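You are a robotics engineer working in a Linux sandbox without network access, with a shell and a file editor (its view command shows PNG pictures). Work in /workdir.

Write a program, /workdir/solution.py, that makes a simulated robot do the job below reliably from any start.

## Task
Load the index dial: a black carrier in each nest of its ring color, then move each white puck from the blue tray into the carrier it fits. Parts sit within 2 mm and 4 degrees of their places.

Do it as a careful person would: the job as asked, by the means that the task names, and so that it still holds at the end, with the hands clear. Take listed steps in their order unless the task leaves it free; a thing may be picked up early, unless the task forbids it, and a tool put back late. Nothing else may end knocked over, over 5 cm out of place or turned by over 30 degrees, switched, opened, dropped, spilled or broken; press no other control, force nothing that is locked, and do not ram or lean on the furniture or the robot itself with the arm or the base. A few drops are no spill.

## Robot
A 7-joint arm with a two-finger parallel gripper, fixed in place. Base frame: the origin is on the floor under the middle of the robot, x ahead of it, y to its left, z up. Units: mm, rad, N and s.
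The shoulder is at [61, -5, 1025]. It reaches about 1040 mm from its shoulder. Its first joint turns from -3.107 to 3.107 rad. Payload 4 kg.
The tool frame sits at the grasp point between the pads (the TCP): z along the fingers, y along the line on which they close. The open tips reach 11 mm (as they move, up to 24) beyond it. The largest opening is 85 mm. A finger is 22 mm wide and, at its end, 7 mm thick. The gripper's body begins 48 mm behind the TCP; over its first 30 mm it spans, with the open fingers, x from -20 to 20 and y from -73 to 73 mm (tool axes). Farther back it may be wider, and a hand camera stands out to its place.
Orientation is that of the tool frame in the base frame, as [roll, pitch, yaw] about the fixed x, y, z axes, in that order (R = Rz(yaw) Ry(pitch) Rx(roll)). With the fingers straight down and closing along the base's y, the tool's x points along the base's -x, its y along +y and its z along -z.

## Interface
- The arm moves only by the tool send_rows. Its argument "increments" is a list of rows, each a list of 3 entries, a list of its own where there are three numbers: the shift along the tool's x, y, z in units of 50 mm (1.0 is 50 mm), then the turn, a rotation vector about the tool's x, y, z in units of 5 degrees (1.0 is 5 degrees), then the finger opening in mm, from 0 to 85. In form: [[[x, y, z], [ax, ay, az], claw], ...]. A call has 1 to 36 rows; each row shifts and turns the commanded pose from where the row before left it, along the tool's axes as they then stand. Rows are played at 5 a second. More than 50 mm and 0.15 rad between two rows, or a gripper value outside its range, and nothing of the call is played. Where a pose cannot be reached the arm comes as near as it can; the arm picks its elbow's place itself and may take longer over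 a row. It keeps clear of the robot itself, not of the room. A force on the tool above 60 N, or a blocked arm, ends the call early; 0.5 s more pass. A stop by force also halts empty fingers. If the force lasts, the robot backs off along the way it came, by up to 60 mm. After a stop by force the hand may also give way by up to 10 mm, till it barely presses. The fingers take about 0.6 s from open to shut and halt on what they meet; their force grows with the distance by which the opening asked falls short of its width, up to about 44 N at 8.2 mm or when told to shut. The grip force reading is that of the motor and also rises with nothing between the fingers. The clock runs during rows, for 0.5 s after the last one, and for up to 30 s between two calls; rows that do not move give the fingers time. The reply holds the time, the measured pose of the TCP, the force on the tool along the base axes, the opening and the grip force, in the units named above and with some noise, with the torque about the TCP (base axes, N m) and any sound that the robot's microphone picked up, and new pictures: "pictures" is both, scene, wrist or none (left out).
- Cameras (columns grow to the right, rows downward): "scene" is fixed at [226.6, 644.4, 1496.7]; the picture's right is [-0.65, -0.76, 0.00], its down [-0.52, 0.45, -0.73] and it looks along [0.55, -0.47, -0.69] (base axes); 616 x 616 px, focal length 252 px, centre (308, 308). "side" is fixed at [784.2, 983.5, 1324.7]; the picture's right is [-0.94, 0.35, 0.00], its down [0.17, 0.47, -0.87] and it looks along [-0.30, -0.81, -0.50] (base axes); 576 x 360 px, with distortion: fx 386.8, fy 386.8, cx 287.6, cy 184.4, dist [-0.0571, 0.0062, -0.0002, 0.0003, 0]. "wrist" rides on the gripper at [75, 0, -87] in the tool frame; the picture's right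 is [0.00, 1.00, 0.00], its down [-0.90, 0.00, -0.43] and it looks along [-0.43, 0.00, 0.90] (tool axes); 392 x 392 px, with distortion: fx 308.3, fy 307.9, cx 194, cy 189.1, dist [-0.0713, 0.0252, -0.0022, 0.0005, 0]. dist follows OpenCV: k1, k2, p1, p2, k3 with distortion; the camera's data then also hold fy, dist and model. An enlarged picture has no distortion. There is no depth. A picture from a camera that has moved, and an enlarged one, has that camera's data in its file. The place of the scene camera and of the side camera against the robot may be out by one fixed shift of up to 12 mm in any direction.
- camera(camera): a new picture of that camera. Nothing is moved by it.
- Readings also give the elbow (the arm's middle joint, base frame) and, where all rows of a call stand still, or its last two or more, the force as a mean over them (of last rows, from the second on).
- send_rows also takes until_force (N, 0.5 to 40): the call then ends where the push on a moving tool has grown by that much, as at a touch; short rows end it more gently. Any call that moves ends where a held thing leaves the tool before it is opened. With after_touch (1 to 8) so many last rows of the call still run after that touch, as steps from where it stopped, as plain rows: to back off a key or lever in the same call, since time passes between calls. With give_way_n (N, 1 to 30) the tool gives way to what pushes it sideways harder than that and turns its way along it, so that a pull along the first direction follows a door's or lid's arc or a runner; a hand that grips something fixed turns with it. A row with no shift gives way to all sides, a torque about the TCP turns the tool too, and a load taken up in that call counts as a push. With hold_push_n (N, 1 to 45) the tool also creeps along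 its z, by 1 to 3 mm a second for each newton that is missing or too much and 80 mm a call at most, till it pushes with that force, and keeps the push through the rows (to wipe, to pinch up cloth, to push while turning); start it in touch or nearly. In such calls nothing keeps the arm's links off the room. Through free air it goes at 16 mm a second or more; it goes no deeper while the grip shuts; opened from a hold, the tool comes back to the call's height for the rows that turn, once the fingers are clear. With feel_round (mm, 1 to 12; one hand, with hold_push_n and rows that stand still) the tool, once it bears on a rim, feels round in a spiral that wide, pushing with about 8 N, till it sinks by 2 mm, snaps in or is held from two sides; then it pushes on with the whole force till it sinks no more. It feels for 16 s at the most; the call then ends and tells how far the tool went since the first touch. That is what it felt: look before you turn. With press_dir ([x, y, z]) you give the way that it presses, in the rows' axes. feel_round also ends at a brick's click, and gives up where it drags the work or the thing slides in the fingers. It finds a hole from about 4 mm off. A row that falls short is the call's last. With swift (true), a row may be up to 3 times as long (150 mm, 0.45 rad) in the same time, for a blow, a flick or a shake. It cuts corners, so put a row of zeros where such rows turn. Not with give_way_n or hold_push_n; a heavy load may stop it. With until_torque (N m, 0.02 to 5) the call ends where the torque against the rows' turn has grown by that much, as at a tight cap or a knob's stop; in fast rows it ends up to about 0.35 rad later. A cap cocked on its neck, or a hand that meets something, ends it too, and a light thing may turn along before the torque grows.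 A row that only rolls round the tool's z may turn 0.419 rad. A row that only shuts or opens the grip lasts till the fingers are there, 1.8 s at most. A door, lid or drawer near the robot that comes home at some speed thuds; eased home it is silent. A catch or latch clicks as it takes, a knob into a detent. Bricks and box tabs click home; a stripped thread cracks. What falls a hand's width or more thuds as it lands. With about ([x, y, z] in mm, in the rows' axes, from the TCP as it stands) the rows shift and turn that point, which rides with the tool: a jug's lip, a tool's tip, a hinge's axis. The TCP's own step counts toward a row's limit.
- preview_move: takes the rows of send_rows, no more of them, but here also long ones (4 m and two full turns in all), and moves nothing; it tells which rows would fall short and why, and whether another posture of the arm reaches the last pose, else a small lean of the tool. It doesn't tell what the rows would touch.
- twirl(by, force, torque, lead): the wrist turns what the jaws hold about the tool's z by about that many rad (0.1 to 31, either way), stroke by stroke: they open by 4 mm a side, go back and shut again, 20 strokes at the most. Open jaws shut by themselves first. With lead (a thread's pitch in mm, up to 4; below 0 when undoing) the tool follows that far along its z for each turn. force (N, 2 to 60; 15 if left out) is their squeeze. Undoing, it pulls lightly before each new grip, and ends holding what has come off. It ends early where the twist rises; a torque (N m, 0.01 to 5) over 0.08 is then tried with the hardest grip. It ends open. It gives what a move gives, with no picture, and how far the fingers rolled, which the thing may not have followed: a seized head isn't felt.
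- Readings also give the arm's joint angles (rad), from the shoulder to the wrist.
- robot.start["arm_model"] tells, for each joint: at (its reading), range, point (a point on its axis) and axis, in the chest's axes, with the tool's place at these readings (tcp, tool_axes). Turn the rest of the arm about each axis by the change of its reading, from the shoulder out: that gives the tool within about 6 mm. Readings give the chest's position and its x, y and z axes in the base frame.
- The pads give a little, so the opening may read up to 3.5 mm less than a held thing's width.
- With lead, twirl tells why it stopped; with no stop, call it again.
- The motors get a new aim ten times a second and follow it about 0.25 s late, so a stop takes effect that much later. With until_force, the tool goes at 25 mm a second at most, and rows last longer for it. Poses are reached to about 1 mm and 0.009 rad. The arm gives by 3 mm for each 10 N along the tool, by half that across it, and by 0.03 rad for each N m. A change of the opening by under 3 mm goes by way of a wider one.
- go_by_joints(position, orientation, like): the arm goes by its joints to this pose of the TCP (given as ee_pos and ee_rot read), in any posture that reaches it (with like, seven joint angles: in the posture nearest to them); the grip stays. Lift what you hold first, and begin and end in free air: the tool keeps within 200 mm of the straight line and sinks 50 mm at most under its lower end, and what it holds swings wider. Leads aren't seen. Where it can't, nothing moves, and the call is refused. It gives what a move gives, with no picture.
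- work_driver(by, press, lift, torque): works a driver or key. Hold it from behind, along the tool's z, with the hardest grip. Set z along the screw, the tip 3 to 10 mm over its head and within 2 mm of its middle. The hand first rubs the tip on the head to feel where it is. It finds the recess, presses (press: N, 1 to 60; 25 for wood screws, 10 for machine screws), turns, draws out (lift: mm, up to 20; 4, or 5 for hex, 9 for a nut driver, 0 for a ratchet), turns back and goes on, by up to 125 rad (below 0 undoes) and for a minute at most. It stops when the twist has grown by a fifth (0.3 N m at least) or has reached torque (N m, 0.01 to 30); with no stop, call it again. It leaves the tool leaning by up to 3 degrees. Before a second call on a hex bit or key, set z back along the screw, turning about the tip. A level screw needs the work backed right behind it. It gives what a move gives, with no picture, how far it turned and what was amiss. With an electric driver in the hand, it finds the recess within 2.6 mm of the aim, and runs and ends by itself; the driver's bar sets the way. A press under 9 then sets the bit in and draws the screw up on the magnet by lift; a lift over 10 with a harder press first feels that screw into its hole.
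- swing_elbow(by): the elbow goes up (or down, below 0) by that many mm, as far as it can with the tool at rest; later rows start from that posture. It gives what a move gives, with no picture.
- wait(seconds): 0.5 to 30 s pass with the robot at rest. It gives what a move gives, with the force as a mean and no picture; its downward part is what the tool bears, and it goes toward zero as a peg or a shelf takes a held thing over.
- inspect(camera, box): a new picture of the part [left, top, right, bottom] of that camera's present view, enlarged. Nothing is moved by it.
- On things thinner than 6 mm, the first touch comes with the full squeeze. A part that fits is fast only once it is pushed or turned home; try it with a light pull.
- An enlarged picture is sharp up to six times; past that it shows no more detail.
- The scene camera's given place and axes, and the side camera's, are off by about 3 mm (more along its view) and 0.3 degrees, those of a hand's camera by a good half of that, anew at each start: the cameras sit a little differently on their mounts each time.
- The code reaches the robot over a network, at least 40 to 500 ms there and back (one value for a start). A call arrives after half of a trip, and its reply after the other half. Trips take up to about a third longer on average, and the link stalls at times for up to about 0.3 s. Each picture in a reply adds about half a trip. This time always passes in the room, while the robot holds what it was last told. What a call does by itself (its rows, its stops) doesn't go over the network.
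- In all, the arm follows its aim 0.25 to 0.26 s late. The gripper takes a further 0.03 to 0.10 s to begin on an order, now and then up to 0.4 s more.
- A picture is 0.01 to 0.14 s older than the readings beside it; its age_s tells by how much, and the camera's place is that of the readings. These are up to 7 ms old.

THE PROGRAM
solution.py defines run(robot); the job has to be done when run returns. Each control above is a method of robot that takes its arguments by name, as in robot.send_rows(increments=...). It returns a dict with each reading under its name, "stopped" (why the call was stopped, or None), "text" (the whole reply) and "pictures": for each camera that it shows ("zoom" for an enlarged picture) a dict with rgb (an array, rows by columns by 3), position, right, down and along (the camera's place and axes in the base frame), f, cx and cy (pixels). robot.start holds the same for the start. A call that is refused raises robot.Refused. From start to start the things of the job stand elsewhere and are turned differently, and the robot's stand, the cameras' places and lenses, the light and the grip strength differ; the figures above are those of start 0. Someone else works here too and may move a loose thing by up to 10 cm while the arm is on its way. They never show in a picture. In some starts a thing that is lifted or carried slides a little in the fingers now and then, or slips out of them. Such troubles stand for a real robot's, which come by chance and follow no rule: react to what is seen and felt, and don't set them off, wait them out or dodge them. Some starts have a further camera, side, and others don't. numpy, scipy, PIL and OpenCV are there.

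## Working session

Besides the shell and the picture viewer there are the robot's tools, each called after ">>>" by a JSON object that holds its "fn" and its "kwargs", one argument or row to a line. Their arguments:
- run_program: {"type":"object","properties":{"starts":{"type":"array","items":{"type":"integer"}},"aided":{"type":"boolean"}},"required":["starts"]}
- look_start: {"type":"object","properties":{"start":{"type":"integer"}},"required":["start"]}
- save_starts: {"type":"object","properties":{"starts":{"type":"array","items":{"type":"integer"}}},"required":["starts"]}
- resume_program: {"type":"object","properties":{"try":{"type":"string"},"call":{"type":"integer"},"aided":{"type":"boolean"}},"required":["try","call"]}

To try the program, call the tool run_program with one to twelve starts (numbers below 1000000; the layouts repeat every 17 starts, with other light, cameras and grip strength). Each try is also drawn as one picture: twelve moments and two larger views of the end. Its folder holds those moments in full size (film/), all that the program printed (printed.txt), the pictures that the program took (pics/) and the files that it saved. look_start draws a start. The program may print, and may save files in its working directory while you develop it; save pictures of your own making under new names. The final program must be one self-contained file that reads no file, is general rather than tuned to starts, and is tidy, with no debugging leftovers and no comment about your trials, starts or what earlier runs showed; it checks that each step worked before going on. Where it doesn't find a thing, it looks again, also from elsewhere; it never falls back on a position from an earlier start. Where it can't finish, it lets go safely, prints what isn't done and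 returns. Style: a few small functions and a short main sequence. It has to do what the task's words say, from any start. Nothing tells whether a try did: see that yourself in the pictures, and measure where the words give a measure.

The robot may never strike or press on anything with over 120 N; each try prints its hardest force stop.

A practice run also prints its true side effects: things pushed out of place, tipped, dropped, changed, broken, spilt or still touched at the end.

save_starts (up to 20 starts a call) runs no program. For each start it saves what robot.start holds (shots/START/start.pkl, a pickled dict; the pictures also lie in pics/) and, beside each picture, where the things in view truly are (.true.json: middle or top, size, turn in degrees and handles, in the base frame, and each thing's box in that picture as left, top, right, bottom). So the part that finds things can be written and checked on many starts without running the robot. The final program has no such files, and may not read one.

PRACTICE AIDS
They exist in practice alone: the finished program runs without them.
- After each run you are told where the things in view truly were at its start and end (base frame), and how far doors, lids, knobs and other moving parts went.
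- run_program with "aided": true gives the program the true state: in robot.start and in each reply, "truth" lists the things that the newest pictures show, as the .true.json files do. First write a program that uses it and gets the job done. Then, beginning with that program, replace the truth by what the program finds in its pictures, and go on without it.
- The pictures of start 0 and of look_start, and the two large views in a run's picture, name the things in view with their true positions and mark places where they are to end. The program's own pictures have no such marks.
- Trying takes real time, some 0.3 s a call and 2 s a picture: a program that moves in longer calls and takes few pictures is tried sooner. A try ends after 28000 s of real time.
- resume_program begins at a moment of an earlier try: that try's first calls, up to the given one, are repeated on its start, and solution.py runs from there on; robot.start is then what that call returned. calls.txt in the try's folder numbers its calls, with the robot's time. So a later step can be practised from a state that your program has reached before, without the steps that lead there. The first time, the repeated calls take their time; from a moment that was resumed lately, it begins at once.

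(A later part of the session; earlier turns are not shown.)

```bash
cd /workdir && cat build.sh && cat src/a_see.py
```

```text
#!/bin/sh
cd /workdir
if [ "$1" = final ]; then cat src/a_see.py src/b_move.py src/c_job.py > solution.py; else cat src/a_see.py src/b_move.py src/c_job.py src/z_dev.py > solution.py; fi
if [ "$1" = drop ]; then cat src/y_drop.py >> solution.py; fi
if [ "$1" = collect ]; then cat src/y_collect.py >> solution.py; fi
python3 -c "import solution"
"""Load the index dial: carriers into the nests of their colour, then pucks into the carriers.

Lengths are in mm and angles in rad, in the base frame. Everything is found with the hand camera.
"""
from dataclasses import dataclass, replace

import cv2
import numpy as np
from scipy.ndimage import gaussian_filter1d, map_coordinates, maximum_filter
from scipy.optimize import least_squares
from scipy.spatial.transform import Rotation

UP = np.array([0.0, 0.0, 1.0])

# The parts. A carrier's ring colour tells the size of its pocket.
CARRIER_RADIUS, CARRIER_HEIGHT, CARRIER_RING = 29.0, 18.0, (25.7, 29.0)
PUCK_RADIUS = {"green": 18.0, "yellow": 21.0, "red": 24.0}
PUCK_HEIGHT = 19.0
CHAMFER = 1.0
SEAT_DEPTH = 5.0  # of a nest, and of a carrier's pocket
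TRAY_FLOOR = 4.0

# The dial.
DIAL_RADIUS, NEST_PITCH, NEST_RING = 101.0, 66.0, (18.1, 25.5)
NEST_ABOVE_TABLE = 32.0
HUB_HEIGHT = 7.0  # above the nests' floors

# Each paint's hue in degrees, and the weights of red, green and blue that bring it out.
HUE = {"red": 3.0, "yellow": 52.0, "green": 138.0}
PAINT = {"red": (1.0, -0.5, -0.5), "green": (-0.5, 1.0, -0.5), "yellow": (0.5, 0.5, -1.0)}


@dataclass(eq=False)
class Part:
    """A carrier or a puck, placed by the middle of its top face and by its axis."""
    kind: str
    colour: str
    top: np.ndarray
    axis: np.ndarray
    match: float = 0.0  # share of its outline that the pictures bear out

    @property
    def radius(self):
        return CARRIER_RADIUS if self.kind == "carrier" else PUCK_RADIUS[self.colour]

    @property
    def height(self):
        return CARRIER_HEIGHT if self.kind == "carrier" else PUCK_HEIGHT

    @property
    def centre(self):
        return self.top - self.height / 2 * self.axis

    @property
    def tilt(self):
        return np.arccos(np.clip(self.axis[2], -1.0, 1.0))


def unit(v):
    return v / np.linalg.norm(v, axis=-1, keepdims=True)


def apart(a, b):
    """Distance between two points as seen from above."""
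    return float(np.hypot(a[0] - b[0], a[1] - b[1]))


def heading(angle):
    return np.stack([np.cos(angle), np.sin(angle), np.zeros_like(angle)], -1)


def ramp(value, low, high):
    return np.clip((value - low) / (high - low), 0.0, 1.0)


# ---------------------------------------------------------------- seeing

class View:
    """One picture; `mount` is the shift and turn that correct its camera's stated place."""

    def __init__(self, picture, mount):
        axes = np.array([picture["right"], picture["down"], picture["along"]])
        self.picture = picture
        self.origin = picture["position"] + mount[:3] @ axes
        self.axes = Rotation.from_rotvec(mount[3:]).as_matrix() @ axes
        self.focal = np.array([picture["f"], picture.get("fy", picture["f"])])
        self.centre = np.array([picture["cx"], picture["cy"]])
        self.lens = np.array(picture.get("dist", np.zeros(5)))
        self.rgb = picture["rgb"].astype(np.float32)

    def pixels(self, points):
        local = (points - self.origin) @ self.axes.T
        depth = np.maximum(local[..., 2], 1.0)
        x, y = local[..., 0] / depth, local[..., 1] / depth
        k1, k2, p1, p2, k3 = self.lens
        r2 = x * x + y * y
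        gain = 1 + r2 * (k1 + r2 * (k2 + r2 * k3))
        bent = np.stack([x * gain + 2 * p1 * x * y + p2 * (r2 + 2 * x * x),
                         y * gain + 2 * p2 * x * y + p1 * (r2 + 2 * y * y)], -1)
        return bent * self.focal + self.centre

    def sample(self, image, points):
        """The image's values where these points show; NaN outside the picture."""
        uv = self.pixels(points)
        return map_coordinates(image, [uv[..., 1], uv[..., 0]], order=1, cval=np.nan)

    def grain(self, point):
        """Size of a pixel at a point."""
        return np.linalg.norm(point - self.origin) / self.focal[0]

    def gap(self, point, other):
        """How far apart two points look, in mm at the first."""
        return np.linalg.norm(self.pixels(point) - self.pixels(other)) * self.grain(point)

    def plane(self, z):
        """A square grid of points over what the picture shows at height z, and its step."""
        middle = self.origin + self.axes[2] * (z - self.origin[2]) / self.axes[2, 2]
        step = max(0.8, 1.1 * self.grain(middle))
        line = np.arange(-200, 201) * step
        x, y = np.meshgrid(line, line)
        return middle + np.stack([x, y, np.zeros_like(x)], -1), step

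    def hue(self):
        red, green, blue = np.moveaxis(self.rgb, -1, 0)
        return np.degrees(np.arctan2(np.sqrt(3) * (green - blue), 2 * red - green - blue))

    def paint(self, colour):
        return self.rgb @ np.float32(PAINT[colour])

    def painted(self):
        """How surely each pixel is red, yellow or green."""
        warm = self.rgb[..., :2].max(-1)
        return ramp((warm - self.rgb.min(-1)) / (warm + 20), 0.16, 0.32) * (warm > self.rgb[..., 2])

    def black(self):
        return ramp(-self.rgb.max(-1), -125, -85) * (1 - self.painted())

    def whiteness(self):
        return self.rgb.min(-1)


def spokes(axis, count=72):
    """Directions all round an axis."""
    first = unit(np.cross([0.0, 1.0, 0.0], axis))
    angle = np.linspace(0, 2 * np.pi, count, endpoint=False)[:, None]
    return np.cos(angle) * first + np.sin(angle) * np.cross(axis, first)


def band_mean(image, step, inner, outer):
    """Mean of a top-down image over a ring round each of its points."""
    line = np.arange(-int(outer / step) - 1, int(outer / step) + 2) * step
    r = np.hypot(*np.meshgrid(line, line))
    band = ramp(r, inner - step / 2, inner + step / 2) * ramp(-r, -outer - step / 2, -outer + step / 2)
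    return cv2.filter2D(np.nan_to_num(image).astype(np.float32), -1, band / band.sum())


def peaks(score, grid, step, least):
    """The local bests of a top-down score, as (score, point)."""
    best = (score == maximum_filter(score, int(30 / step) | 1)) & (score > least)
    return list(zip(score[best], grid[best]))


def ring_colour(view, centre, radius):
    hue = np.nanmedian(view.sample(view.hue(), centre + radius * spokes(UP)))
    return min(HUE, key=lambda colour: abs(hue - HUE[colour]))


def rim_edges(view, image, centre, directions, radius, reach, signed=True):
    """Points within `reach` of a circle where the image brightens most going outward."""
    step = 0.1
    blur = max(0.25, 0.7 * view.grain(centre))
    radii = radius + np.arange(-reach - blur, reach + blur, step)
    points = centre + directions[:, None] * radii[None, :, None]
    slope = gaussian_filter1d(view.sample(image, points), blur / step, axis=1, order=1, mode="nearest")
    slope = np.nan_to_num(slope if signed else np.abs(slope)) * blur / step
    best = slope.argmax(1)
    clear = (best > blur / step) & (best < len(radii) - 1 - blur / step) & (slope.max(1) > 2.0)
    return points[np.arange(len(points)), best][clear]


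def rim_misses(origin, rays, centre, axis, radius):
    """By how much lines of sight miss a circle, in the circle's plane."""
    hits = origin + rays * (((centre - origin) @ axis) / (rays @ axis))[:, None]
    return np.linalg.norm(hits - centre, axis=1) - radius


def outline(view, part, reach, sunk):
    """The edges seen of a part, as (camera, lines of sight, depth under its top, radius, number sought)."""
    around = spokes(part.axis)
    if part.kind == "carrier":
        image, rims = view.paint(part.colour), [(around, 0.0, CARRIER_RING[0])]
    else:
        facing = around @ (view.origin - part.top) > part.radius
        image, rims = view.whiteness(), [(around[~facing], CHAMFER, part.radius)]
        if facing.any():
            rims.append((around[facing], CHAMFER if sunk else PUCK_HEIGHT - CHAMFER, part.radius))
    found = []
    for directions, depth, radius in rims:
        centre = part.top - depth * part.axis
        edges = rim_edges(view, image, centre, directions, radius, reach, signed=part.kind == "carrier")
        found.append((view.origin, edges - view.origin, depth, radius, len(directions)))
    return found


def fit_part(views, guess, rise=3.0, lean=0.05, sunk=False, reaches=(4.0, 2.0, 1.2)):
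    """Fit a part to its edges; `rise` and `lean` tell how far its height and axis may differ from the guess."""
    def posed(x):
        return replace(guess, top=guess.top + x[:3], axis=unit(guess.axis + [x[3], x[4], 0.0]))

    def misses(x):
        part = posed(x)
        return np.concatenate([rim_misses(origin, rays, part.top - depth * part.axis, part.axis, radius)
                               for origin, rays, depth, radius, _ in edges])

    def cost(x):
        miss = misses(x) / 0.4
        return np.r_[miss / (1 + miss ** 2) ** 0.25, x / [30.0, 30.0, rise, lean, lean]]

    x = np.zeros(5)
    for reach in reaches:
        edges = [rim for view in views for rim in outline(view, posed(x), reach, sunk)]
        x = least_squares(cost, x, x_scale=[1, 1, 1, 0.03, 0.03]).x
    slack = max(0.4, 0.5 * views[0].grain(guess.top))
    return replace(posed(x), match=np.sum(np.abs(misses(x)) < slack) / sum(rim[-1] for rim in edges))


def carrier_guesses(view, z):
    """Painted rings round a black middle at height z."""
    grid, step = view.plane(z)
    ring = band_mean(view.sample(view.painted(), grid), step, *CARRIER_RING)
    middle = band_mean(view.sample(view.black(), grid), step, -step, CARRIER_RING[0] - 2)
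    return [Part("carrier", ring_colour(view, point, np.mean(CARRIER_RING)), point, UP, score)
            for score, point in peaks(ring * middle, grid, step, 0.25)]


def puck_guesses(view, z):
    """White discs of a puck's size at height z."""
    grid, step = view.plane(z)
    white = view.sample(view.whiteness(), grid)
    dx, dy = (np.nan_to_num(cv2.Sobel(white, -1, *order)) / 8 for order in ((1, 0), (0, 1)))
    size = np.hypot(dx, dy) + 4.0
    guesses = []
    for colour, radius in PUCK_RADIUS.items():
        line = np.arange(-int(radius / step) - 2, int(radius / step) + 3) * step
        x, y = np.meshgrid(line, line)
        r = np.hypot(x, y) + 1e-6
        band = np.clip(1.2 - np.abs(r - radius + 0.3) / step, 0, 1)
        inward = -band / band.sum() / r
        edge = cv2.filter2D(dx / size, -1, inward * x) + cv2.filter2D(dy / size, -1, inward * y)
        bright = band_mean(ramp(white, 90, 140), step, -step, radius - 2)
        guesses += [Part("puck", colour, point, UP, score)
                    for score, point in peaks(edge * bright, grid, step, 0.4)]
    return guesses


def find_nests(view):
    """The six painted nest floors as (colour, middle), at whatever height they lie; or None."""
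    best, nests = 0.0, None
    for z in view.origin[2] - np.geomspace(200, 520, 28):
        grid, step = view.plane(z)
        paint = view.sample(view.painted(), grid)
        bare = view.sample(1 - view.painted() - view.black() / 2, grid)
        score = band_mean(paint, step, *NEST_RING) * band_mean(bare, step, -step, NEST_RING[0] - 1)
        rings = sorted(peaks(score, grid, step, 0.4), key=lambda ring: -ring[0])[:6]
        if len(rings) == 6:
            scores, points = map(np.array, zip(*rings))
            spread = np.linalg.norm(points - points.mean(0), axis=1)
            if np.abs(spread - NEST_PITCH).max() < 4 and scores.sum() > best:
                best = scores.sum()
                points = view.origin + (points - view.origin) * NEST_PITCH / spread.mean()
                nests = [(ring_colour(view, p, np.mean(NEST_RING)), p) for p in points]
    return nests


def fit_dial(pictures, nests):
    """Fit the nests and the camera's mount together; gives the nests, the mount and the share of edges that agree."""
    middle = np.mean([point for _, point in nests], axis=0)
    angles = np.array([np.arctan2(*(point - middle)[1::-1]) for _, point in nests])
    turn = np.angle(np.exp(6j * angles).mean()) / 6
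    angles = np.round((angles - turn) / (np.pi / 3)) * np.pi / 3

    def floors(x):
        return x[6:9] + NEST_PITCH * heading(angles + x[9])

    def misses(x):
        views, centres = [View(picture, x[:6]) for picture in pictures], floors(x)
        return np.concatenate([rim_misses(views[i].origin, sights @ views[i].axes, centres[n], UP, x[10])
                               for i, n, sights in edges])

    def cost(x):
        miss = misses(x) / 0.3
        return np.r_[miss / (1 + miss ** 2) ** 0.25, x[:3] / 3.0, x[3:6] / 0.005]

    x = np.r_[np.zeros(6), middle, turn, NEST_RING[0]]
    for reach in (8.0, 5.0, 2.5, 1.5):
        edges = []
        for i, picture in enumerate(pictures):
            view = View(picture, x[:6])
            for n, ((colour, _), centre) in enumerate(zip(nests, floors(x))):
                points = rim_edges(view, view.paint(colour), centre, spokes(UP), NEST_RING[0], reach)
                edges.append((i, n, (points - view.origin) @ view.axes.T))
        x = least_squares(cost, x, x_scale="jac").x
    match = np.sum(np.abs(misses(x)) < 0.5) / (len(edges) * len(spokes(UP)))
    return [(colour, point) for (colour, _), point in zip(nests, floors(x))], x[:6], match
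```

```bash
cd /workdir && cat src/a_tumble.py src/b_move.py
```

```text
def pose_match(view, part, centres, axes, slack):
    """How well a picture bears out each of many poses of a part, to within `slack`."""
    def mean(image, points):
        return np.nan_to_num(view.sample(image, points), nan=0.6).mean(1)

    def step(image, points):
        return np.nan_to_num(view.sample(image, points - slack * outward) - view.sample(image, points + slack * outward))

    turns = np.pi * np.arange(0.5, 24)[:, None] / 12
    centres, axes, sight = centres[:, None], axes[:, None], unit(centres - view.origin)[:, None]
    facing = -np.sum(axes * sight, -1, keepdims=True)
    front = axes * np.sign(facing)
    side = unit(np.cross(front, sight))
    spoke = np.cos(turns) * side + np.sin(turns) * np.cross(side, front)
    outward = unit(spoke * np.abs(facing) + front * np.sum(spoke * sight, -1, keepdims=True))
    half = (part.height / 2 - CHAMFER) * front
    face = centres + half + part.radius * spoke
    silhouette = np.where(turns < np.pi, face, face - 2 * half)
    if part.kind == "carrier":
        paint = view.painted() * (np.abs(view.hue() - HUE[part.colour]) < 24)
        body = np.maximum(view.black(), paint)
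        paint = maximum_filter(paint, int(2 * (slack - 1) / view.grain(part.top)) | 1)
        ring = face - 1.6 * spoke + CHAMFER * front
        top, bottom = mean(paint, ring), 0.9 * mean(view.black(), ring - slack * spoke)
        edges = ramp(step(body, silhouette), 0.0, 0.7).mean(1) * np.where(facing.ravel() > 0, top, bottom)
    else:
        body = ramp(view.whiteness(), 60, 110)
        edges = np.mean([ramp(np.abs(step(view.whiteness(), rim)), 4, 25) for rim in (silhouette, face)], (0, 2))
    return edges * mean(body, 0.6 * silhouette[:, ::2] + 0.4 * centres) ** 2


def fit_tumbled(views, part, spread, table, others):
    """Search ever more finely for a part in any pose, within `spread` of its last place and not among `others`."""
    def resting(axes):
        return table + part.radius * np.hypot(*axes.T[:2]) + part.height / 2 * np.abs(axes[:, 2])

    rng = np.random.default_rng(0)
    axes = unit(rng.normal(size=(int(300 * spread), 3)) * [1, 1, 2])
    centres = part.centre + rng.uniform(-spread, spread, axes.shape)
    centres[:, 2] = resting(axes) + 60 * rng.random(len(axes)) ** 3
    for slack in (7.0, 5.0, 4.0, 3.0, 2.2, 1.6, 1.2, 1.0):
        centres[:, 2] = np.maximum(centres[:, 2], resting(axes) - 1.5)
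        score = np.mean([pose_match(view, part, centres, axes, slack) for view in views], 0)
        for other in others:
            score *= np.linalg.norm(centres - other.centre, axis=1) > 16
        best = np.argsort(-score)[:int(40 * slack)]
        centre, axis, match = centres[best[0]], axes[best[0]], score[best[0]]
        centres = (centres[best] + rng.normal(0, 0.5 * slack, (40, len(best), 3))).reshape(-1, 3)
        axes = unit(axes[best] + rng.normal(0, 0.04 * slack, (40, len(best), 3))).reshape(-1, 3)
    if part.kind == "puck":
        axis = axis * np.sign(axis[2])
    return replace(part, top=centre + axis * part.height / 2, axis=axis, match=match)


# ---------------------------------------------------------------- moving

SHOULDER = np.array([60.0, 0.0, 1025.0])
ARM_FOLDED, ARM_SPAN = 280.0, 712.0  # the least and the most that is asked from shoulder to wrist
HAND_LENGTH = 310.0  # wrist to TCP
CAMERA_AT, CAMERA_ALONG = np.array([75.0, 0.0, -87.0]), unit(np.array([-0.43, 0.0, 0.90]))
CAMERA_DOWN = 0.445  # the lean at which the camera looks straight down
FINGER_HALF_WIDTH = 11.0
OPEN = 85.0
SURVEY_HEIGHT = 1080.0


def hand_axes(yaw, lean=0.0):
    """Fingers down and the camera on the side `yaw`, the finger tips leaning that way by `lean`."""
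    return Rotation.from_euler("ZXY", [yaw, np.pi, lean]).as_matrix()


def bearing(point):
    return np.arctan2(point[1] - SHOULDER[1], point[0] - SHOULDER[0])


def reachable(point, axes):
    wrist = point - HAND_LENGTH * axes[:, 2]
    return apart(wrist, SHOULDER) > ARM_FOLDED and np.linalg.norm(wrist - SHOULDER) < ARM_SPAN


def tip_reach(opening):
    """How far the finger tips stand beyond the TCP."""
    return np.interp(opening, [0, 36, 48, 58, 70, 85], [24.0, 23.0, 21.4, 19.6, 16.3, 11.0])


def hand_points(opening):
    """Points on the outside of the fingers and of the gripper's body, in the tool frame."""
    tip, pad = tip_reach(opening), opening / 2
    slices = [(tip, 11, pad), (tip, 11, pad + 7), (tip - 20, 11, pad + 9), (tip - 38, 14, pad + 22),
              (-48, 20, 73), (-48, 20, 35), (-48, 20, 0), (-80, 45, 0)]
    return np.array([[across * x, side * y, z] for z, x, y in slices for across in (-1, 0, 1) for side in (-1, 1)])


class Arm:
    """Straight moves in the base frame. Rows are relative, so the commanded pose is kept track of here."""

    def __init__(self, robot):
        self.robot = robot
        self.reading = robot.start
        self.aim, self.aim_axes = self.point, self.axes
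        self.opening = OPEN

    @property
    def point(self):
        return np.array(self.reading["ee_pos"])

    @property
    def axes(self):
        return Rotation.from_euler("xyz", self.reading["ee_rot"]).as_matrix()

    @property
    def width(self):
        return self.reading["gripper_width"]

    @property
    def cramped(self):
        """Whether the elbow has swung far aside or a rolling joint is near its end."""
        joints = np.abs(self.reading["joint angles"])
        return joints[2] > 1.0 or joints[4] > 1.8 or joints[6] > 2.7

    def take_posture(self):
        """Bring the elbow up and the last joint to the middle of its range, high over the bench."""
        self.rise_to(SURVEY_HEIGHT - 30)
        point = np.array([450.0, 0.0, SURVEY_HEIGHT])
        self.reading = self.robot.go_by_joints(position=list(point), orientation=[np.pi, 0.0, 0.0],
                                               like=[0.0, 0.2, 0.0, 1.5, 0.0, 1.4, 0.0])
        self.follow(point, hand_axes(0.0))

    def follow(self, point, axes):
        """Update the commanded pose after a move to (point, axes); tells whether the tool got there."""
        shift = self.point - point
        turn = Rotation.from_matrix(self.axes @ axes.T).as_rotvec()
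        turned = np.linalg.norm(turn) < 0.02
        arrived = turned and np.linalg.norm(shift) < 6 and not self.reading["stopped"]
        self.aim = point + shift * (0.25 if arrived else 1.0)
        self.aim_axes = Rotation.from_rotvec(turn * (0.25 if turned else 1.0)).as_matrix() @ axes
        return arrived

    def move(self, point, axes=None, opening=None, pace=35.0, touch=None, rest=1):
        """Go straight to a pose by `pace` mm a row, or until a push of `touch` N; tells whether it got there."""
        axes = self.aim_axes if axes is None else axes
        self.opening = self.opening if opening is None else float(opening)
        shift, turn = point - self.aim, Rotation.from_matrix(self.aim_axes.T @ axes).as_rotvec()
        count = int(np.clip(np.ceil(max(np.linalg.norm(shift) / pace, np.linalg.norm(turn) / 0.13)), 1, 33))
        rows = []
        for i in range(count):
            now = self.aim_axes @ Rotation.from_rotvec(turn * i / count).as_matrix()
            rows.append([list(now.T @ shift / count / 50), list(np.degrees(turn) / count / 5), self.opening])
        rows += [[[0, 0, 0], [0, 0, 0], self.opening]] * (0 if touch else rest)
        self.reading = self.robot.send_rows(increments=rows, **({"until_force": touch} if touch else {}))
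        return self.follow(point, axes)

    def rise_to(self, z, pace=35.0):
        return self.aim[2] > z - 1 or self.move(np.r_[self.aim[:2], z], pace=pace, rest=0)

    def descend(self, point, axes):
        """Go down gently; tells whether the hand got there without resting on anything."""
        return self.move(point, axes, pace=5.0, touch=6.0) and self.reading["wrist_force"][2] < 2.5

    def align(self, point):
        """Take out the last millimetre of error."""
        for _ in range(3):
            error = point - self.point
            if np.hypot(*error[:2]) < 0.5 and abs(error[2]) < 0.7:
                break
            self.move(self.aim + 0.8 * error)

    def grip(self, width):
        self.move(self.aim, opening=width - 12, rest=3)

    def release(self):
        self.move(self.aim, opening=min(OPEN, max(self.width + 8, self.opening + 20)), rest=3)

    def put_down(self):
        """Lower whatever is in the fingers until it touches, and let go."""
        if self.width > self.opening + 4:
            self.move(self.aim - 150 * UP, pace=5.0, touch=6.0)
            self.release()

    def in_hand(self, part):
        """A gripped part in the tool frame; the fingers centre it."""
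        return replace(part, top=self.axes.T @ (part.top - self.point) * [1, 0, 1], axis=self.axes.T @ part.axis)
```

```bash
cd /workdir && cat src/c_job.py
```

```text
# ---------------------------------------------------------------- the job

TIP_CLEARANCE = 2.5  # between the finger tips and the rim of a seat
FREE_HEIGHT = 85.0  # above the table; the empty fingers travel this high
CARRY_CLEARANCE = 14.0  # of a carried part over the seated ones
TRIES = 6


class Unfinished(Exception):
    """The job cannot go on."""


def grip_pose(part, yaw, lean):
    """The TCP and axes that grip a part as deep as its seat allows."""
    depth = part.height - SEAT_DEPTH - TIP_CLEARANCE - FINGER_HALF_WIDTH * np.sin(lean)
    axes = hand_axes(yaw, lean)
    tips = part.top - depth * UP + heading(yaw) * (3.0 + depth / 2) * np.tan(lean)
    return tips - tip_reach(2 * part.radius) * axes[:, 2], axes


def room_for_hand(point, axes, opening, obstacles):
    """The least gap between the hand and upright cylinders given as (middle of the top, radius)."""
    hand = point + hand_points(opening) @ axes.T
    gaps = [np.maximum(np.linalg.norm(hand[:, :2] - top[:2], axis=1) - radius, 3 * (hand[:, 2] - top[2])).min()
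            for top, radius in obstacles]
    return min(gaps, default=np.inf)


def clutter(view, part, yaw):
    """How strong the edges of other things are where the fingers would come down beside a part."""
    radii = part.radius + np.arange(3.0, 15.0)
    arcs = yaw + np.array([[np.pi / 2], [-np.pi / 2]]) + np.linspace(-0.6, 0.6, 41)
    points = part.top - 5 * UP + radii[:, None, None, None] * heading(arcs)
    shade = gaussian_filter1d(view.sample(view.rgb.mean(-1), points), 1.0, axis=-1, mode="nearest")
    steps = np.nan_to_num(np.abs(np.diff(shade)), nan=4.0)
    return np.clip(steps.max(-1) - 2.0, 0.0, 10.0).mean(0).sum()


def distinct(view, parts):
    """The best of each group of guesses that cover the same spot of the picture."""
    kept = []
    for part in sorted(parts, key=lambda part: -part.match):
        if all(view.gap(part.top, other.top) > 25 for other in kept):
            kept.append(part)
    return kept


def sits(seen, seat):
    """Whether a part is down in its seat; one caught on the rim stands higher and leans."""
    return (seen.match > 0.5 and apart(seen.top, seat.top) < 2.0 and abs(seen.top[2] - seat.top[2]) < 1.6
            and seen.tilt < 0.1)


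class Job:
    def __init__(self, robot):
        self.robot = robot
        self.arm = Arm(robot)
        self.mount = np.zeros(6)
        self.dial = None  # middle of the nests' floors
        self.table = None
        self.seats = {"carrier": [], "puck": []}  # each part as it is to end
        self.done = []  # the seats seen to be filled
        self.loose = []  # the other parts, where they were last seen

    # ---- looking

    def look(self):
        return View(self.robot.camera(camera="wrist")["pictures"]["wrist"], self.mount)

    def close_up(self, point, half=48.0):
        """An enlarged picture of what lies round a point."""
        camera = self.robot.start["pictures"]["wrist"]
        local = self.arm.axes.T @ (point - self.arm.point) - CAMERA_AT
        scale = camera["f"] / (local @ CAMERA_ALONG)
        middle = [camera["cx"], camera["cy"]] + scale * np.array([local[1], local @ np.cross(CAMERA_ALONG, [0, 1, 0])])
        size = camera["rgb"].shape[0]
        half = min(half * scale, size / 2)
        middle = np.clip(middle, half, size - half)
        box = [int(v) for v in np.r_[middle - half, middle + half]]
        return View(self.robot.inspect(camera="wrist", box=box)["pictures"]["zoom"], self.mount)

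    def travel(self, point, axes, opening=None):
        """Move the empty hand, first rising clear of everything on the bench."""
        if self.arm.cramped:
            self.arm.take_posture()
        if self.table is not None:
            self.arm.rise_to(self.table + FREE_HEIGHT + tip_reach(self.arm.opening))
        return self.arm.move(point, axes, opening)

    def face(self, point, distance, yaw=0.0, lean=CAMERA_DOWN):
        """Point the camera at a point, the hand turned by `yaw` from its bearing and leaning as near `lean` as reach allows."""
        for change in sorted(np.arange(-0.8, 0.81, 0.05), key=abs):
            axes = hand_axes(bearing(point) + yaw, np.clip(lean + change, -0.1, 0.9))
            tcp = point - axes @ (CAMERA_AT + distance * CAMERA_ALONG)
            if reachable(tcp, axes):
                return self.travel(tcp, axes, OPEN)
        return False

    def look_at(self, *args):
        self.face(*args)
        return self.look()

    def survey_views(self, round_number):
        """Pictures of the whole bench in reach; each round takes them from other places."""
        radius, lean, shift = [(440, 0.52, 0.0), (480, 0.68, 0.2), (380, 0.35, -0.2)][round_number % 3]
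        angles = np.linspace(-0.65, 0.65, 4) + shift
        for angle in angles if bearing(self.arm.point) < 0 else angles[::-1]:
            point = np.r_[(SHOULDER + radius * heading(angle))[:2], SURVEY_HEIGHT]
            self.arm.rise_to(SURVEY_HEIGHT - 130)
            self.arm.move(point, hand_axes(angle, lean), OPEN)
            yield self.look()

    def find_dial(self):
        """Find the nests, and correct the hand camera's mount by viewing them from several sides."""
        for round_number in range(3):
            for view in self.survey_views(round_number):
                nests = find_nests(view)
                if nests is None:
                    continue
                middle = np.mean([point for _, point in nests], axis=0)
                pictures = [self.look_at(middle, 250, yaw, lean).picture
                            for yaw, lean in ((0.0, 0.8), (1.1, 0.2), (0.0, 0.0), (-1.1, 0.2))]
                nests, mount, match = fit_dial(pictures + [view.picture], nests)
                if match > 0.6:
                    return self.note_dial(nests, mount)
        raise Unfinished("the dial was not found")

    def note_dial(self, nests, mount):
        self.mount = mount
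        self.dial = np.mean([floor for _, floor in nests], axis=0)
        self.table = self.dial[2] - NEST_ABOVE_TABLE
        for colour, floor in sorted(nests, key=lambda nest: nest[1][1]):
            rim = floor + CARRIER_HEIGHT * UP
            self.seats["carrier"].append(Part("carrier", colour, rim, UP))
            self.seats["puck"].insert(0, Part("puck", colour, rim + (PUCK_HEIGHT - SEAT_DEPTH) * UP, UP))

    def on_dial(self, point):
        return apart(point, self.dial) < DIAL_RADIUS

    def spot(self, view, kind):
        """The parts of a kind in a picture that are not in a filled seat."""
        if kind == "carrier":
            guesses, levels = carrier_guesses, (self.table + CARRIER_HEIGHT, self.dial[2] + 22, self.dial[2] + 36)
        else:
            guesses, levels = puck_guesses, (self.table + TRAY_FLOOR + PUCK_HEIGHT, self.dial[2] + 34)
        parts = [part for z in levels for part in guesses(view, z)
                 if part.match > 0.45 and self.on_dial(part.top) == (z > self.dial[2])]
        taken = [seat.top for seat in self.done if seat.kind == kind] + [self.dial + HUB_HEIGHT * UP]
        return [part for part in distinct(view, parts)
                if all(view.gap(part.top, point) > 4 for point in taken)]

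    def remember(self, parts):
        for part in parts:
            known = [old for old in self.loose if old.kind == part.kind and apart(old.top, part.top) < 25]
            if all(old.match <= part.match + 0.05 for old in known):
                self.loose = [old for old in self.loose if old not in known] + [part]

    def forget(self, kind, point, within):
        self.loose = [part for part in self.loose if part.kind != kind or apart(part.top, point) > within]

    def find(self, seat):
        """A loose part for a seat, with a picture of it from straight above; or None."""
        for round_number in range(4):
            for _ in range(8):
                hints = [part for part in self.loose if (part.kind, part.colour) == (seat.kind, seat.colour)]
                if not hints:
                    break
                hint = max(hints, key=lambda part: self.on_dial(part.top) + min(part.match, 0.75) - apart(part.top, seat.top) / 5000)
                view = self.look_at(hint.top, 210 if not self.on_dial(hint.top) else 190)
                self.forget(seat.kind, hint.top, 60)
                parts = self.spot(view, seat.kind)
                self.remember(parts)
                for part in parts:
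                    if apart(part.top, hint.top) < 25 and part.colour == seat.colour:
                        self.forget(seat.kind, part.top, 25)
                        part = fit_part([view], part)
                        if part.match > 0.6:
                            return part, view
            if round_number < 3:
                for view in self.survey_views(round_number):
                    self.remember(self.spot(view, seat.kind))
        return None

    # ---- handling

    def seat_yaw(self, seat):
        """The yaw at which the fingers close along the dial's radius, clear of the neighbouring nests."""
        across = np.arctan2(*(seat.top - self.dial)[1::-1]) + np.pi / 2
        return bearing(seat.top) + (across - bearing(seat.top) + np.pi / 2) % np.pi - np.pi / 2

    def choose_grip(self, part, view, seat, blocked):
        """The yaw and lean that reach both part and seat and leave the fingers most room."""
        obstacles = [(other.top, other.radius) for other in self.loose + self.done if apart(other.top, part.top) > 20]
        obstacles.append((self.dial + SEAT_DEPTH * UP, DIAL_RADIUS))
        grips = []
        for turn in np.radians(np.arange(-90, 91, 7.5)):
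            yaw = bearing(part.top) + turn
            for lean in np.radians(np.arange(0, 41, 2)):
                point, axes = grip_pose(part, yaw, lean)
                seat_point, seat_axes = grip_pose(seat, self.seat_yaw(seat), lean)
                if reachable(point + FREE_HEIGHT * UP, axes) and reachable(seat_point + 35 * UP, seat_axes):
                    room = room_for_hand(point, axes, 2 * part.radius + 10, obstacles)
                    cost = 2 * max(0.0, 6 - room) + clutter(view, part, yaw) + 0.5 * abs(turn) + 8 * lean
                    cost += sum(20 * max(0.0, np.cos(2 * (yaw - old))) ** 2 for old in blocked)
                    grips.append((cost, yaw, lean))
                    break
        return min(grips)[1:] if grips else None

    def holds(self, part):
        return abs(self.arm.width - 2 * part.radius) < 3

    def see_again(self, part):
        """The part as a close-up shows it, or None if it is no longer there."""
        seen = fit_part([self.close_up(part.top)], part)
        return seen if seen.match > 0.5 and apart(seen.top, part.top) < 4 else None

    def pick(self, part, view, seat, blocked):
        """Grip a part and lift it; gives its top and axis in the tool frame, or None."""
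        arm = self.arm
        grip = self.choose_grip(part, view, seat, blocked)
        if grip is None:
            return None
        point, axes = grip_pose(part, *grip)
        high = self.table + FREE_HEIGHT + tip_reach(2 * part.radius)
        self.travel(np.r_[point[:2], high], axes, 2 * part.radius + 10)
        self.remember([part])
        seen = self.see_again(part)
        if seen is None:
            return None
        point, axes = grip_pose(seen, *grip)
        if not arm.descend(point, axes):
            blocked.append(grip[0])
            return None
        arm.align(point)
        if self.see_again(seen) is None:
            return None
        arm.grip(2 * part.radius)
        if not self.holds(part):
            arm.release()
            return None
        self.forget(part.kind, part.top, 25)
        held = arm.in_hand(seen)
        overhang = DIAL_RADIUS + part.radius + 4 - apart(part.top, self.dial)
        if overhang > 0 and not self.on_dial(part.top):
            arm.move(arm.aim + overhang * unit((part.top - self.dial) * [1, 1, 0]) + 1.5 * UP, pace=5.0, touch=7.0)
        return held

    def measure_held(self, held):
        """The held part as the camera sees it now; it may have slid down between the pads."""
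        arm = self.arm
        guess = replace(held, top=arm.point + arm.axes @ held.top, axis=arm.axes @ held.axis)
        view = self.close_up(guess.top)
        fits = [fit_part([view], replace(guess, top=guess.top - slide * UP), lean=0.1 if held.kind == "carrier" else 0.02)
                for slide in (0.0, 4.0, 8.0)]
        seen = max(fits, key=lambda fit: fit.match)
        return arm.in_hand(seen) if seen.match > 0.5 else held

    def level_axes(self, held, seat):
        """The hand's axes that hold the part upright over its seat."""
        return hand_axes(self.seat_yaw(seat), np.arctan2(held.axis[0], -held.axis[2]))

    def carry(self, held, seat):
        """Bring the held part over its seat; tells whether it got there in the fingers."""
        axes = self.level_axes(held, seat)
        over = seat.top + (seat.height + CARRY_CLEARANCE) * UP - axes @ held.top
        return self.arm.rise_to(over[2], pace=15.0) and self.arm.move(over, axes, pace=25.0) and self.holds(held)

    def lower(self, held, seat):
        """Lower the held part until it touches; tells whether that was on the seat's floor."""
        arm, axes = self.arm, self.level_axes(held, seat)
        above = seat.top + (SEAT_DEPTH + 3) * UP
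        if not arm.descend(above - axes @ held.top, axes):
            return False
        arm.align(above - arm.axes @ held.top)
        arm.move(arm.aim - (SEAT_DEPTH + 7) * UP, pace=2.0, touch=8.0)
        return self.holds(held) and (arm.point + arm.axes @ held.top - seat.top)[2] < SEAT_DEPTH / 2

    def place(self, held, seat):
        """Carry the held part to its seat, lower it in and let go; False if it did not get there."""
        for _ in range(4):
            if not self.carry(held, seat):
                self.arm.put_down()
                return False
            held = self.measure_held(held)
            if self.lower(held, seat):
                break
        self.arm.release()
        return True

    # ---- checking

    def seen_seated(self, seat):
        """Look at a seat from two sides; a part that sits badly is noted as loose."""
        views = []
        for yaw, lean in ((self.seat_yaw(seat) - bearing(seat.top), 0.0), (0.0, 0.8)):
            self.face(seat.top, 200, yaw, lean)
            views.append(self.close_up(seat.top))
        seen = fit_part(views, seat, lean=0.1, sunk=True)
        if not sits(seen, seat):
            self.remember([replace(seen, match=1.0)])
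        return sits(seen, seat)

    def check_dial(self, kind):
        """Look over the filled seats once more, and reopen those whose part does not sit."""
        views = []
        for yaw, lean in ((1.3, 0.1), (0.0, 0.6), (-1.3, 0.1)):
            self.face(self.dial + 20 * UP, 240, yaw, lean)
            views.append(self.close_up(self.dial + 20 * UP, DIAL_RADIUS + 5))
        for seat in self.seats[kind]:
            if not sits(fit_part(views, seat, lean=0.1, sunk=True), seat) and not self.seen_seated(seat):
                self.done.remove(seat)

    # ---- the steps

    def open_seats(self, kind):
        return [seat for seat in self.seats[kind] if seat not in self.done]

    def fill(self, seat):
        blocked = []
        for _ in range(TRIES):
            found = self.find(seat)
            if found is None:
                break
            held = self.pick(*found, seat, blocked)
            if held is None:
                continue
            if not self.place(held, seat):
                self.remember([replace(held, top=np.r_[self.arm.point[:2], self.table + held.height], axis=UP)])
            elif self.seen_seated(seat):
                self.done.append(seat)
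                return
        raise Unfinished(f"no {seat.colour} {seat.kind} could be seated")

    def load(self, kind):
        for _ in range(3):
            for seat in self.open_seats(kind):
                self.fill(seat)
            self.check_dial(kind)
            if not self.open_seats(kind):
                return
        raise Unfinished(f"the {kind}s do not stay seated")


def run(robot):
    job = Job(robot)
    try:
        job.arm.take_posture()
        job.find_dial()
        job.load("carrier")
        job.load("puck")
    except (Unfinished, robot.Refused) as reason:
        missing = [f"{seat.colour} {kind}" for kind in job.seats for seat in job.open_seats(kind)]
        print(f"Not done: {reason}. Not seated: {', '.join(missing) or 'all parts'}.")
    job.arm.put_down()
    job.arm.rise_to(SURVEY_HEIGHT - 80)
```

```bash
cd /workdir && cat src/z_dev.py src/y_drop.py; cat rep.py; cat ex4.py; cat draw.py
```

```text
# ---- development logging
import pickle as _pk, traceback as _tb
np.set_printoptions(precision=1, suppress=True, linewidth=200)
_LOG = []
_TXT = []
_print = print
def print(*a):
    s = ' '.join(str(x) for x in a); _TXT.append(s)
    if s.startswith(('Not done', 'All')): _print(s)
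class _Spy:
    def __init__(s, robot): s.r = robot; s.start = robot.start; s.Refused = robot.Refused; s.truth = robot.start.get('truth'); s.n = 0
    def __getattr__(s, name):
        def call(**kw):
            r = getattr(s.r, name)(**kw); s.n += 1
            if r.get('truth'): s.truth = r['truth']
            st = r.get('stopped')
            if (st and 'as much as was asked' not in st) or 'out of reach' in r['text'] or 'sound' in r['text'] or 'thud' in r['text']:
                print('  !!', s.n, name, r.get('clock'), r.get('ee_pos'), r.get('gripper_width'), [l[:150] for l in r['text'].split('\n') if any(w in l for w in ('stop', 'reach', 'sound', 'thud', 'left'))])
            _LOG.append(('call', s.n, name, {k: v for k, v in kw.items() if k != 'increments'}, r))
            return r
        return call
def _p(p):
    return None if p is None else '%s %s %s t%.1f m%.2f' % (p.kind[0], p.colour[0], p.top, np.degrees(np.arccos(min(1, abs(p.axis[2])))), p.match)
def _true(p):
    th = [t for t in (_SPY.truth or []) if 'test ' + p.kind in t['name']]
    if not th: return ''
    t = min(th, key=lambda t: apart(t['centre'], p.top))
    return ' true-d %s t%s' % (p.top - p.axis * p.height / 2 - t['centre'], t['tilt'])
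_fit = fit_part
def fit_part(views, guess, **kw):
    import sys
    r = _fit(views, guess, **kw); who = sys._getframe(1).f_code.co_name; who = sys._getframe(2).f_code.co_name if who.startswith('<') else who
    _LOG.append(('fit', _SPY.n, who, [v.picture for v in views], guess.__dict__, r.__dict__, _SPY.truth, kw))
    print('   ', _SPY.n, who, _p(r), 'd', r.top - guess.top, _true(r))
    return r
_fd = fit_dial
def fit_dial(p, n):
    r = _fd(p, n); print('dial', np.round(np.mean([q for _, q in r[0]], 0), 2).tolist(), r[1][:3], r[1][3:] * 1000, round(r[2], 2)); _LOG.append(('dial', r)); return r
def _wrap(name, show):
    f = getattr(Job, name)
    def g(self, *a, **k):
        r = f(self, *a, **k); s = show(self, a, r)
        if s: print(' ', _SPY.n, round(self.arm.reading['clock']), name, s)
        return r
    setattr(Job, name, g)
_wrap('choose_grip', lambda j, a, r: r and 'yaw %.0f lean %.0f j %s' % (np.degrees(r[0] - bearing(a[0].top)), np.degrees(r[1]), j.arm.reading['joint angles']))
_wrap('pick', lambda j, a, r: '%s w %.1f' % (_p(r), j.arm.width))
_wrap('place', lambda j, a, r: '%s' % r)
_wrap('lower', lambda j, a, r: '%s gap %s' % (r, j.arm.point + j.arm.axes @ a[0].top - a[1].top))
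_wrap('seen_seated', lambda j, a, r: '%s' % r)
_wrap('measure_held', lambda j, a, r: 'slide %s %s' % (r.top - a[0].top, _p(r)))
_tp = Arm.take_posture
def _tp2(self):
    print('posture', _SPY.n, self.reading['joint angles']); _tp(self)
Arm.take_posture = _tp2
_run = run
def run(robot):
    global _SPY
    _SPY = _Spy(robot)
    try: _run(_SPY)
    finally: _pk.dump(_LOG, open('log.pkl', 'wb')); open('dev.txt', 'w').write('\n'.join(_TXT) + '\n')


# ---- development: let go of parts on the way, to exercise the recovery
_carry = Job.carry
_dropped = set()
_rng = None
def _carry2(self, held, seat):
    global _rng
    arm = self.arm
    if _rng is None: _rng = np.random.default_rng(int(abs(self.mount[0]) * 1e6) + DROP_SEED)
    if id(seat) in _dropped or held.kind not in DROP_KINDS or _rng.random() > DROP_P:
        _dropped.add(id(seat)); return _carry(self, held, seat)
    _dropped.add(id(seat))
    axes = self.level_axes(held, seat)
    over = seat.top + (seat.height + CARRY_CLEARANCE) * UP - axes @ held.top
    arm.rise_to(over[2], pace=15.0)
    shift, turn = over - arm.aim, Rotation.from_matrix(arm.aim_axes.T @ axes).as_rotvec()
    count = int(np.ceil(max(np.linalg.norm(shift) / DROP_PACE, np.linalg.norm(turn) / 0.13)))
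    count = min(count, 33)
    near = [i for i in range(count) if apart(arm.aim + shift * (i + 1) / count, self.dial) < DROP_NEAR]
    k = _rng.choice(near); rows = []
    for i in range(count):
        now = arm.aim_axes @ Rotation.from_rotvec(turn * i / count).as_matrix()
        rows.append([list(now.T @ shift / count / 50), list(np.degrees(turn) / count / 5), arm.opening if i < k else 2 * held.radius + 7])
    rows = rows[:k + 3]
    arm.opening = 2 * held.radius + 7
    arm.reading = self.robot.send_rows(increments=rows + [[[0, 0, 0], [0, 0, 0], arm.opening]] * 3)
    arm.follow(over, axes)
    self.look()
    odd = [(t['name'], t['centre'], t['tilt']) for t in (_SPY.truth or []) if 'test ' + held.kind in t['name'] and apart(t['centre'], arm.point) < 150
           and not any(apart(t['centre'], s.top) < 2 for s in self.done if s.kind == held.kind)]
    print('DROP', _SPY.n, held.colour, 'r %.0f' % apart(arm.point, self.dial), [(n[:3] , np.round(np.array(c) - [*self.dial[:2], 0]).tolist(), t) for n, c, t in odd if n[:3] == {'green': 'sma', 'yellow': 'med', 'red': 'lar'}[held.colour]])
    return False
Job.carry = _carry2
DROP_SEED, DROP_P, DROP_KINDS, DROP_NEAR, DROP_PACE = 1, 0.6, ('carrier', 'puck'), 150, 25.0
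import sys,glob,re
for pat in sys.argv[1:]:
  for d in sorted(glob.glob(f'runs/{pat}')):
    try: L=open(d+'/dev.txt').read().split('\n')
    except OSError: print(d,'no log'); continue
    t=[l for l in L if re.match(r'\s+\d+ \d+ \w+',l)]
    print('==',d[5:],'t',t[-1].split()[1] if t else '', 'lower fails',sum(' lower False' in l for l in L),'postures',sum(l.startswith('posture') for l in L))
    for l in L:
        m=re.search(r'measure_held slide \[(.*?)\]',l)
        if (m and max(abs(float(x)) for x in m[1].split())>2.5) or any(w in l for w in ('!!','None','Not done','seen_seated False','place False','DROP')): print('  ',l.strip()[:170])
from draw import *
import glob,time
from multiprocessing import Pool
exec(compile(open('src/a_tumble.py').read(),'t','exec'),S.__dict__)
D=[d for f in sorted(glob.glob('runs/011*/tumbled.pkl')) for d in pickle.load(open(f,'rb'))]
def job(i):
    d=D[i]; t=d['true']; c=np.array(t['centre']); part=S.Part(d['kind'],d['colour'],d['near'],S.UP); table=d['dial'][2]-32
    others=[S.replace(part,top=np.array(o['centre'])+9*S.UP) for o in d['truth'] if 'test '+d['kind'] in o['name'] and o['centre']!=t['centre']]+[S.replace(part,top=d['dial']+7*S.UP)]
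    t0=time.time()
    W=[S.View(p,d['mount']) for p in d['wide']]
    a=S.fit_tumbled(W,part,150,table,others); t1=time.time()-t0
    C=[S.View(p,d['mount']) for p in d['close']]
    b=S.fit_tumbled(C,S.replace(part,top=c+[5,-4,0]),15,table,others) if C else a
    r=S.fit_part(C,b,lean=0.1,sunk=True) if C and b.tilt<0.9 else b
    f=lambda p:'%5.1f t%3.0f m%.2f'%(np.linalg.norm(p.centre-c),np.degrees(p.tilt),p.match)
    return '%2d %s %s t%3d | %s | %s | %s'%(i,d['kind'][0],d['colour'][0],t['tilt'] if d['kind']=='carrier' else min(t['tilt'],180-t['tilt']),f(a),f(b),f(r))
if __name__=='__main__':
    idx=[int(x) for x in sys.argv[1:]] or sorted(range(len(D)),key=lambda i:D[i]['kind'])
    with Pool(2) as P: R=P.map(job,idx)
    print('\n'.join('   '.join(R[i:i+2]) for i in range(0,len(R),2)))
import pickle,numpy as np,sys,cv2
sys.path.insert(0,'.')
import importlib.util
def load():
    src=open('src/a_see.py').read()
    import types; m=types.ModuleType('see'); sys.modules['see']=m; exec(compile(src,'see','exec'),m.__dict__); return m
S=load()
np.set_printoptions(precision=1,suppress=True,linewidth=200)
def fits(pat,who=None,kind=None):
    import glob
    for f in sorted(glob.glob(f'runs/{pat}/log.pkl')):
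        L=pickle.load(open(f,'rb')); mount=np.zeros(6)
        for e in L:
            if e[0]=='dial': mount=e[1][1]
            if e[0]=='fit' and (who is None or e[2] in who) and (kind is None or e[4]['kind']==kind):
                g=S.Part(**e[4]); r=S.Part(**e[5])
                th=[t for t in (e[6] or []) if 'test '+g.kind in t['name']]
                t=min(th,key=lambda t:S.apart(t['centre'],g.top)) if th else None
                yield f.split('/')[1],e[1],e[2],[S.View(p,mount) for p in e[3]],g,r,t,(e[7] if len(e)>7 else {})
def tile(view,part,half=45,size=400,rims=None,dots=None):
    c=view.pixels(part.top); h=half/view.grain(part.top); s=size/(2*h)
    M=np.array([[s,0,size/2-s*c[0]],[0,s,size/2-s*c[1]]])
    im=cv2.warpAffine(view.rgb.astype(np.uint8),M,(size,size),flags=cv2.INTER_CUBIC)
    if dots is not None:
        for p in view.pixels(dots):
            q=M@np.r_[p,1]; cv2.circle(im,(int(round(q[0])),int(round(q[1]))),1,(255,0,255),-1)
    return im
def save(tiles,cols,name):
    while len(tiles)%cols: tiles.append(np.zeros_like(tiles[0]))
    cv2.imwrite(name,np.vstack([np.hstack(tiles[i:i+cols]) for i in range(0,len(tiles),cols)])[...,::-1])
```

```bash
cd /workdir && cp -r src src_011 && ./build.sh final && wc -l solution.py
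```

```text
791 solution.py
```

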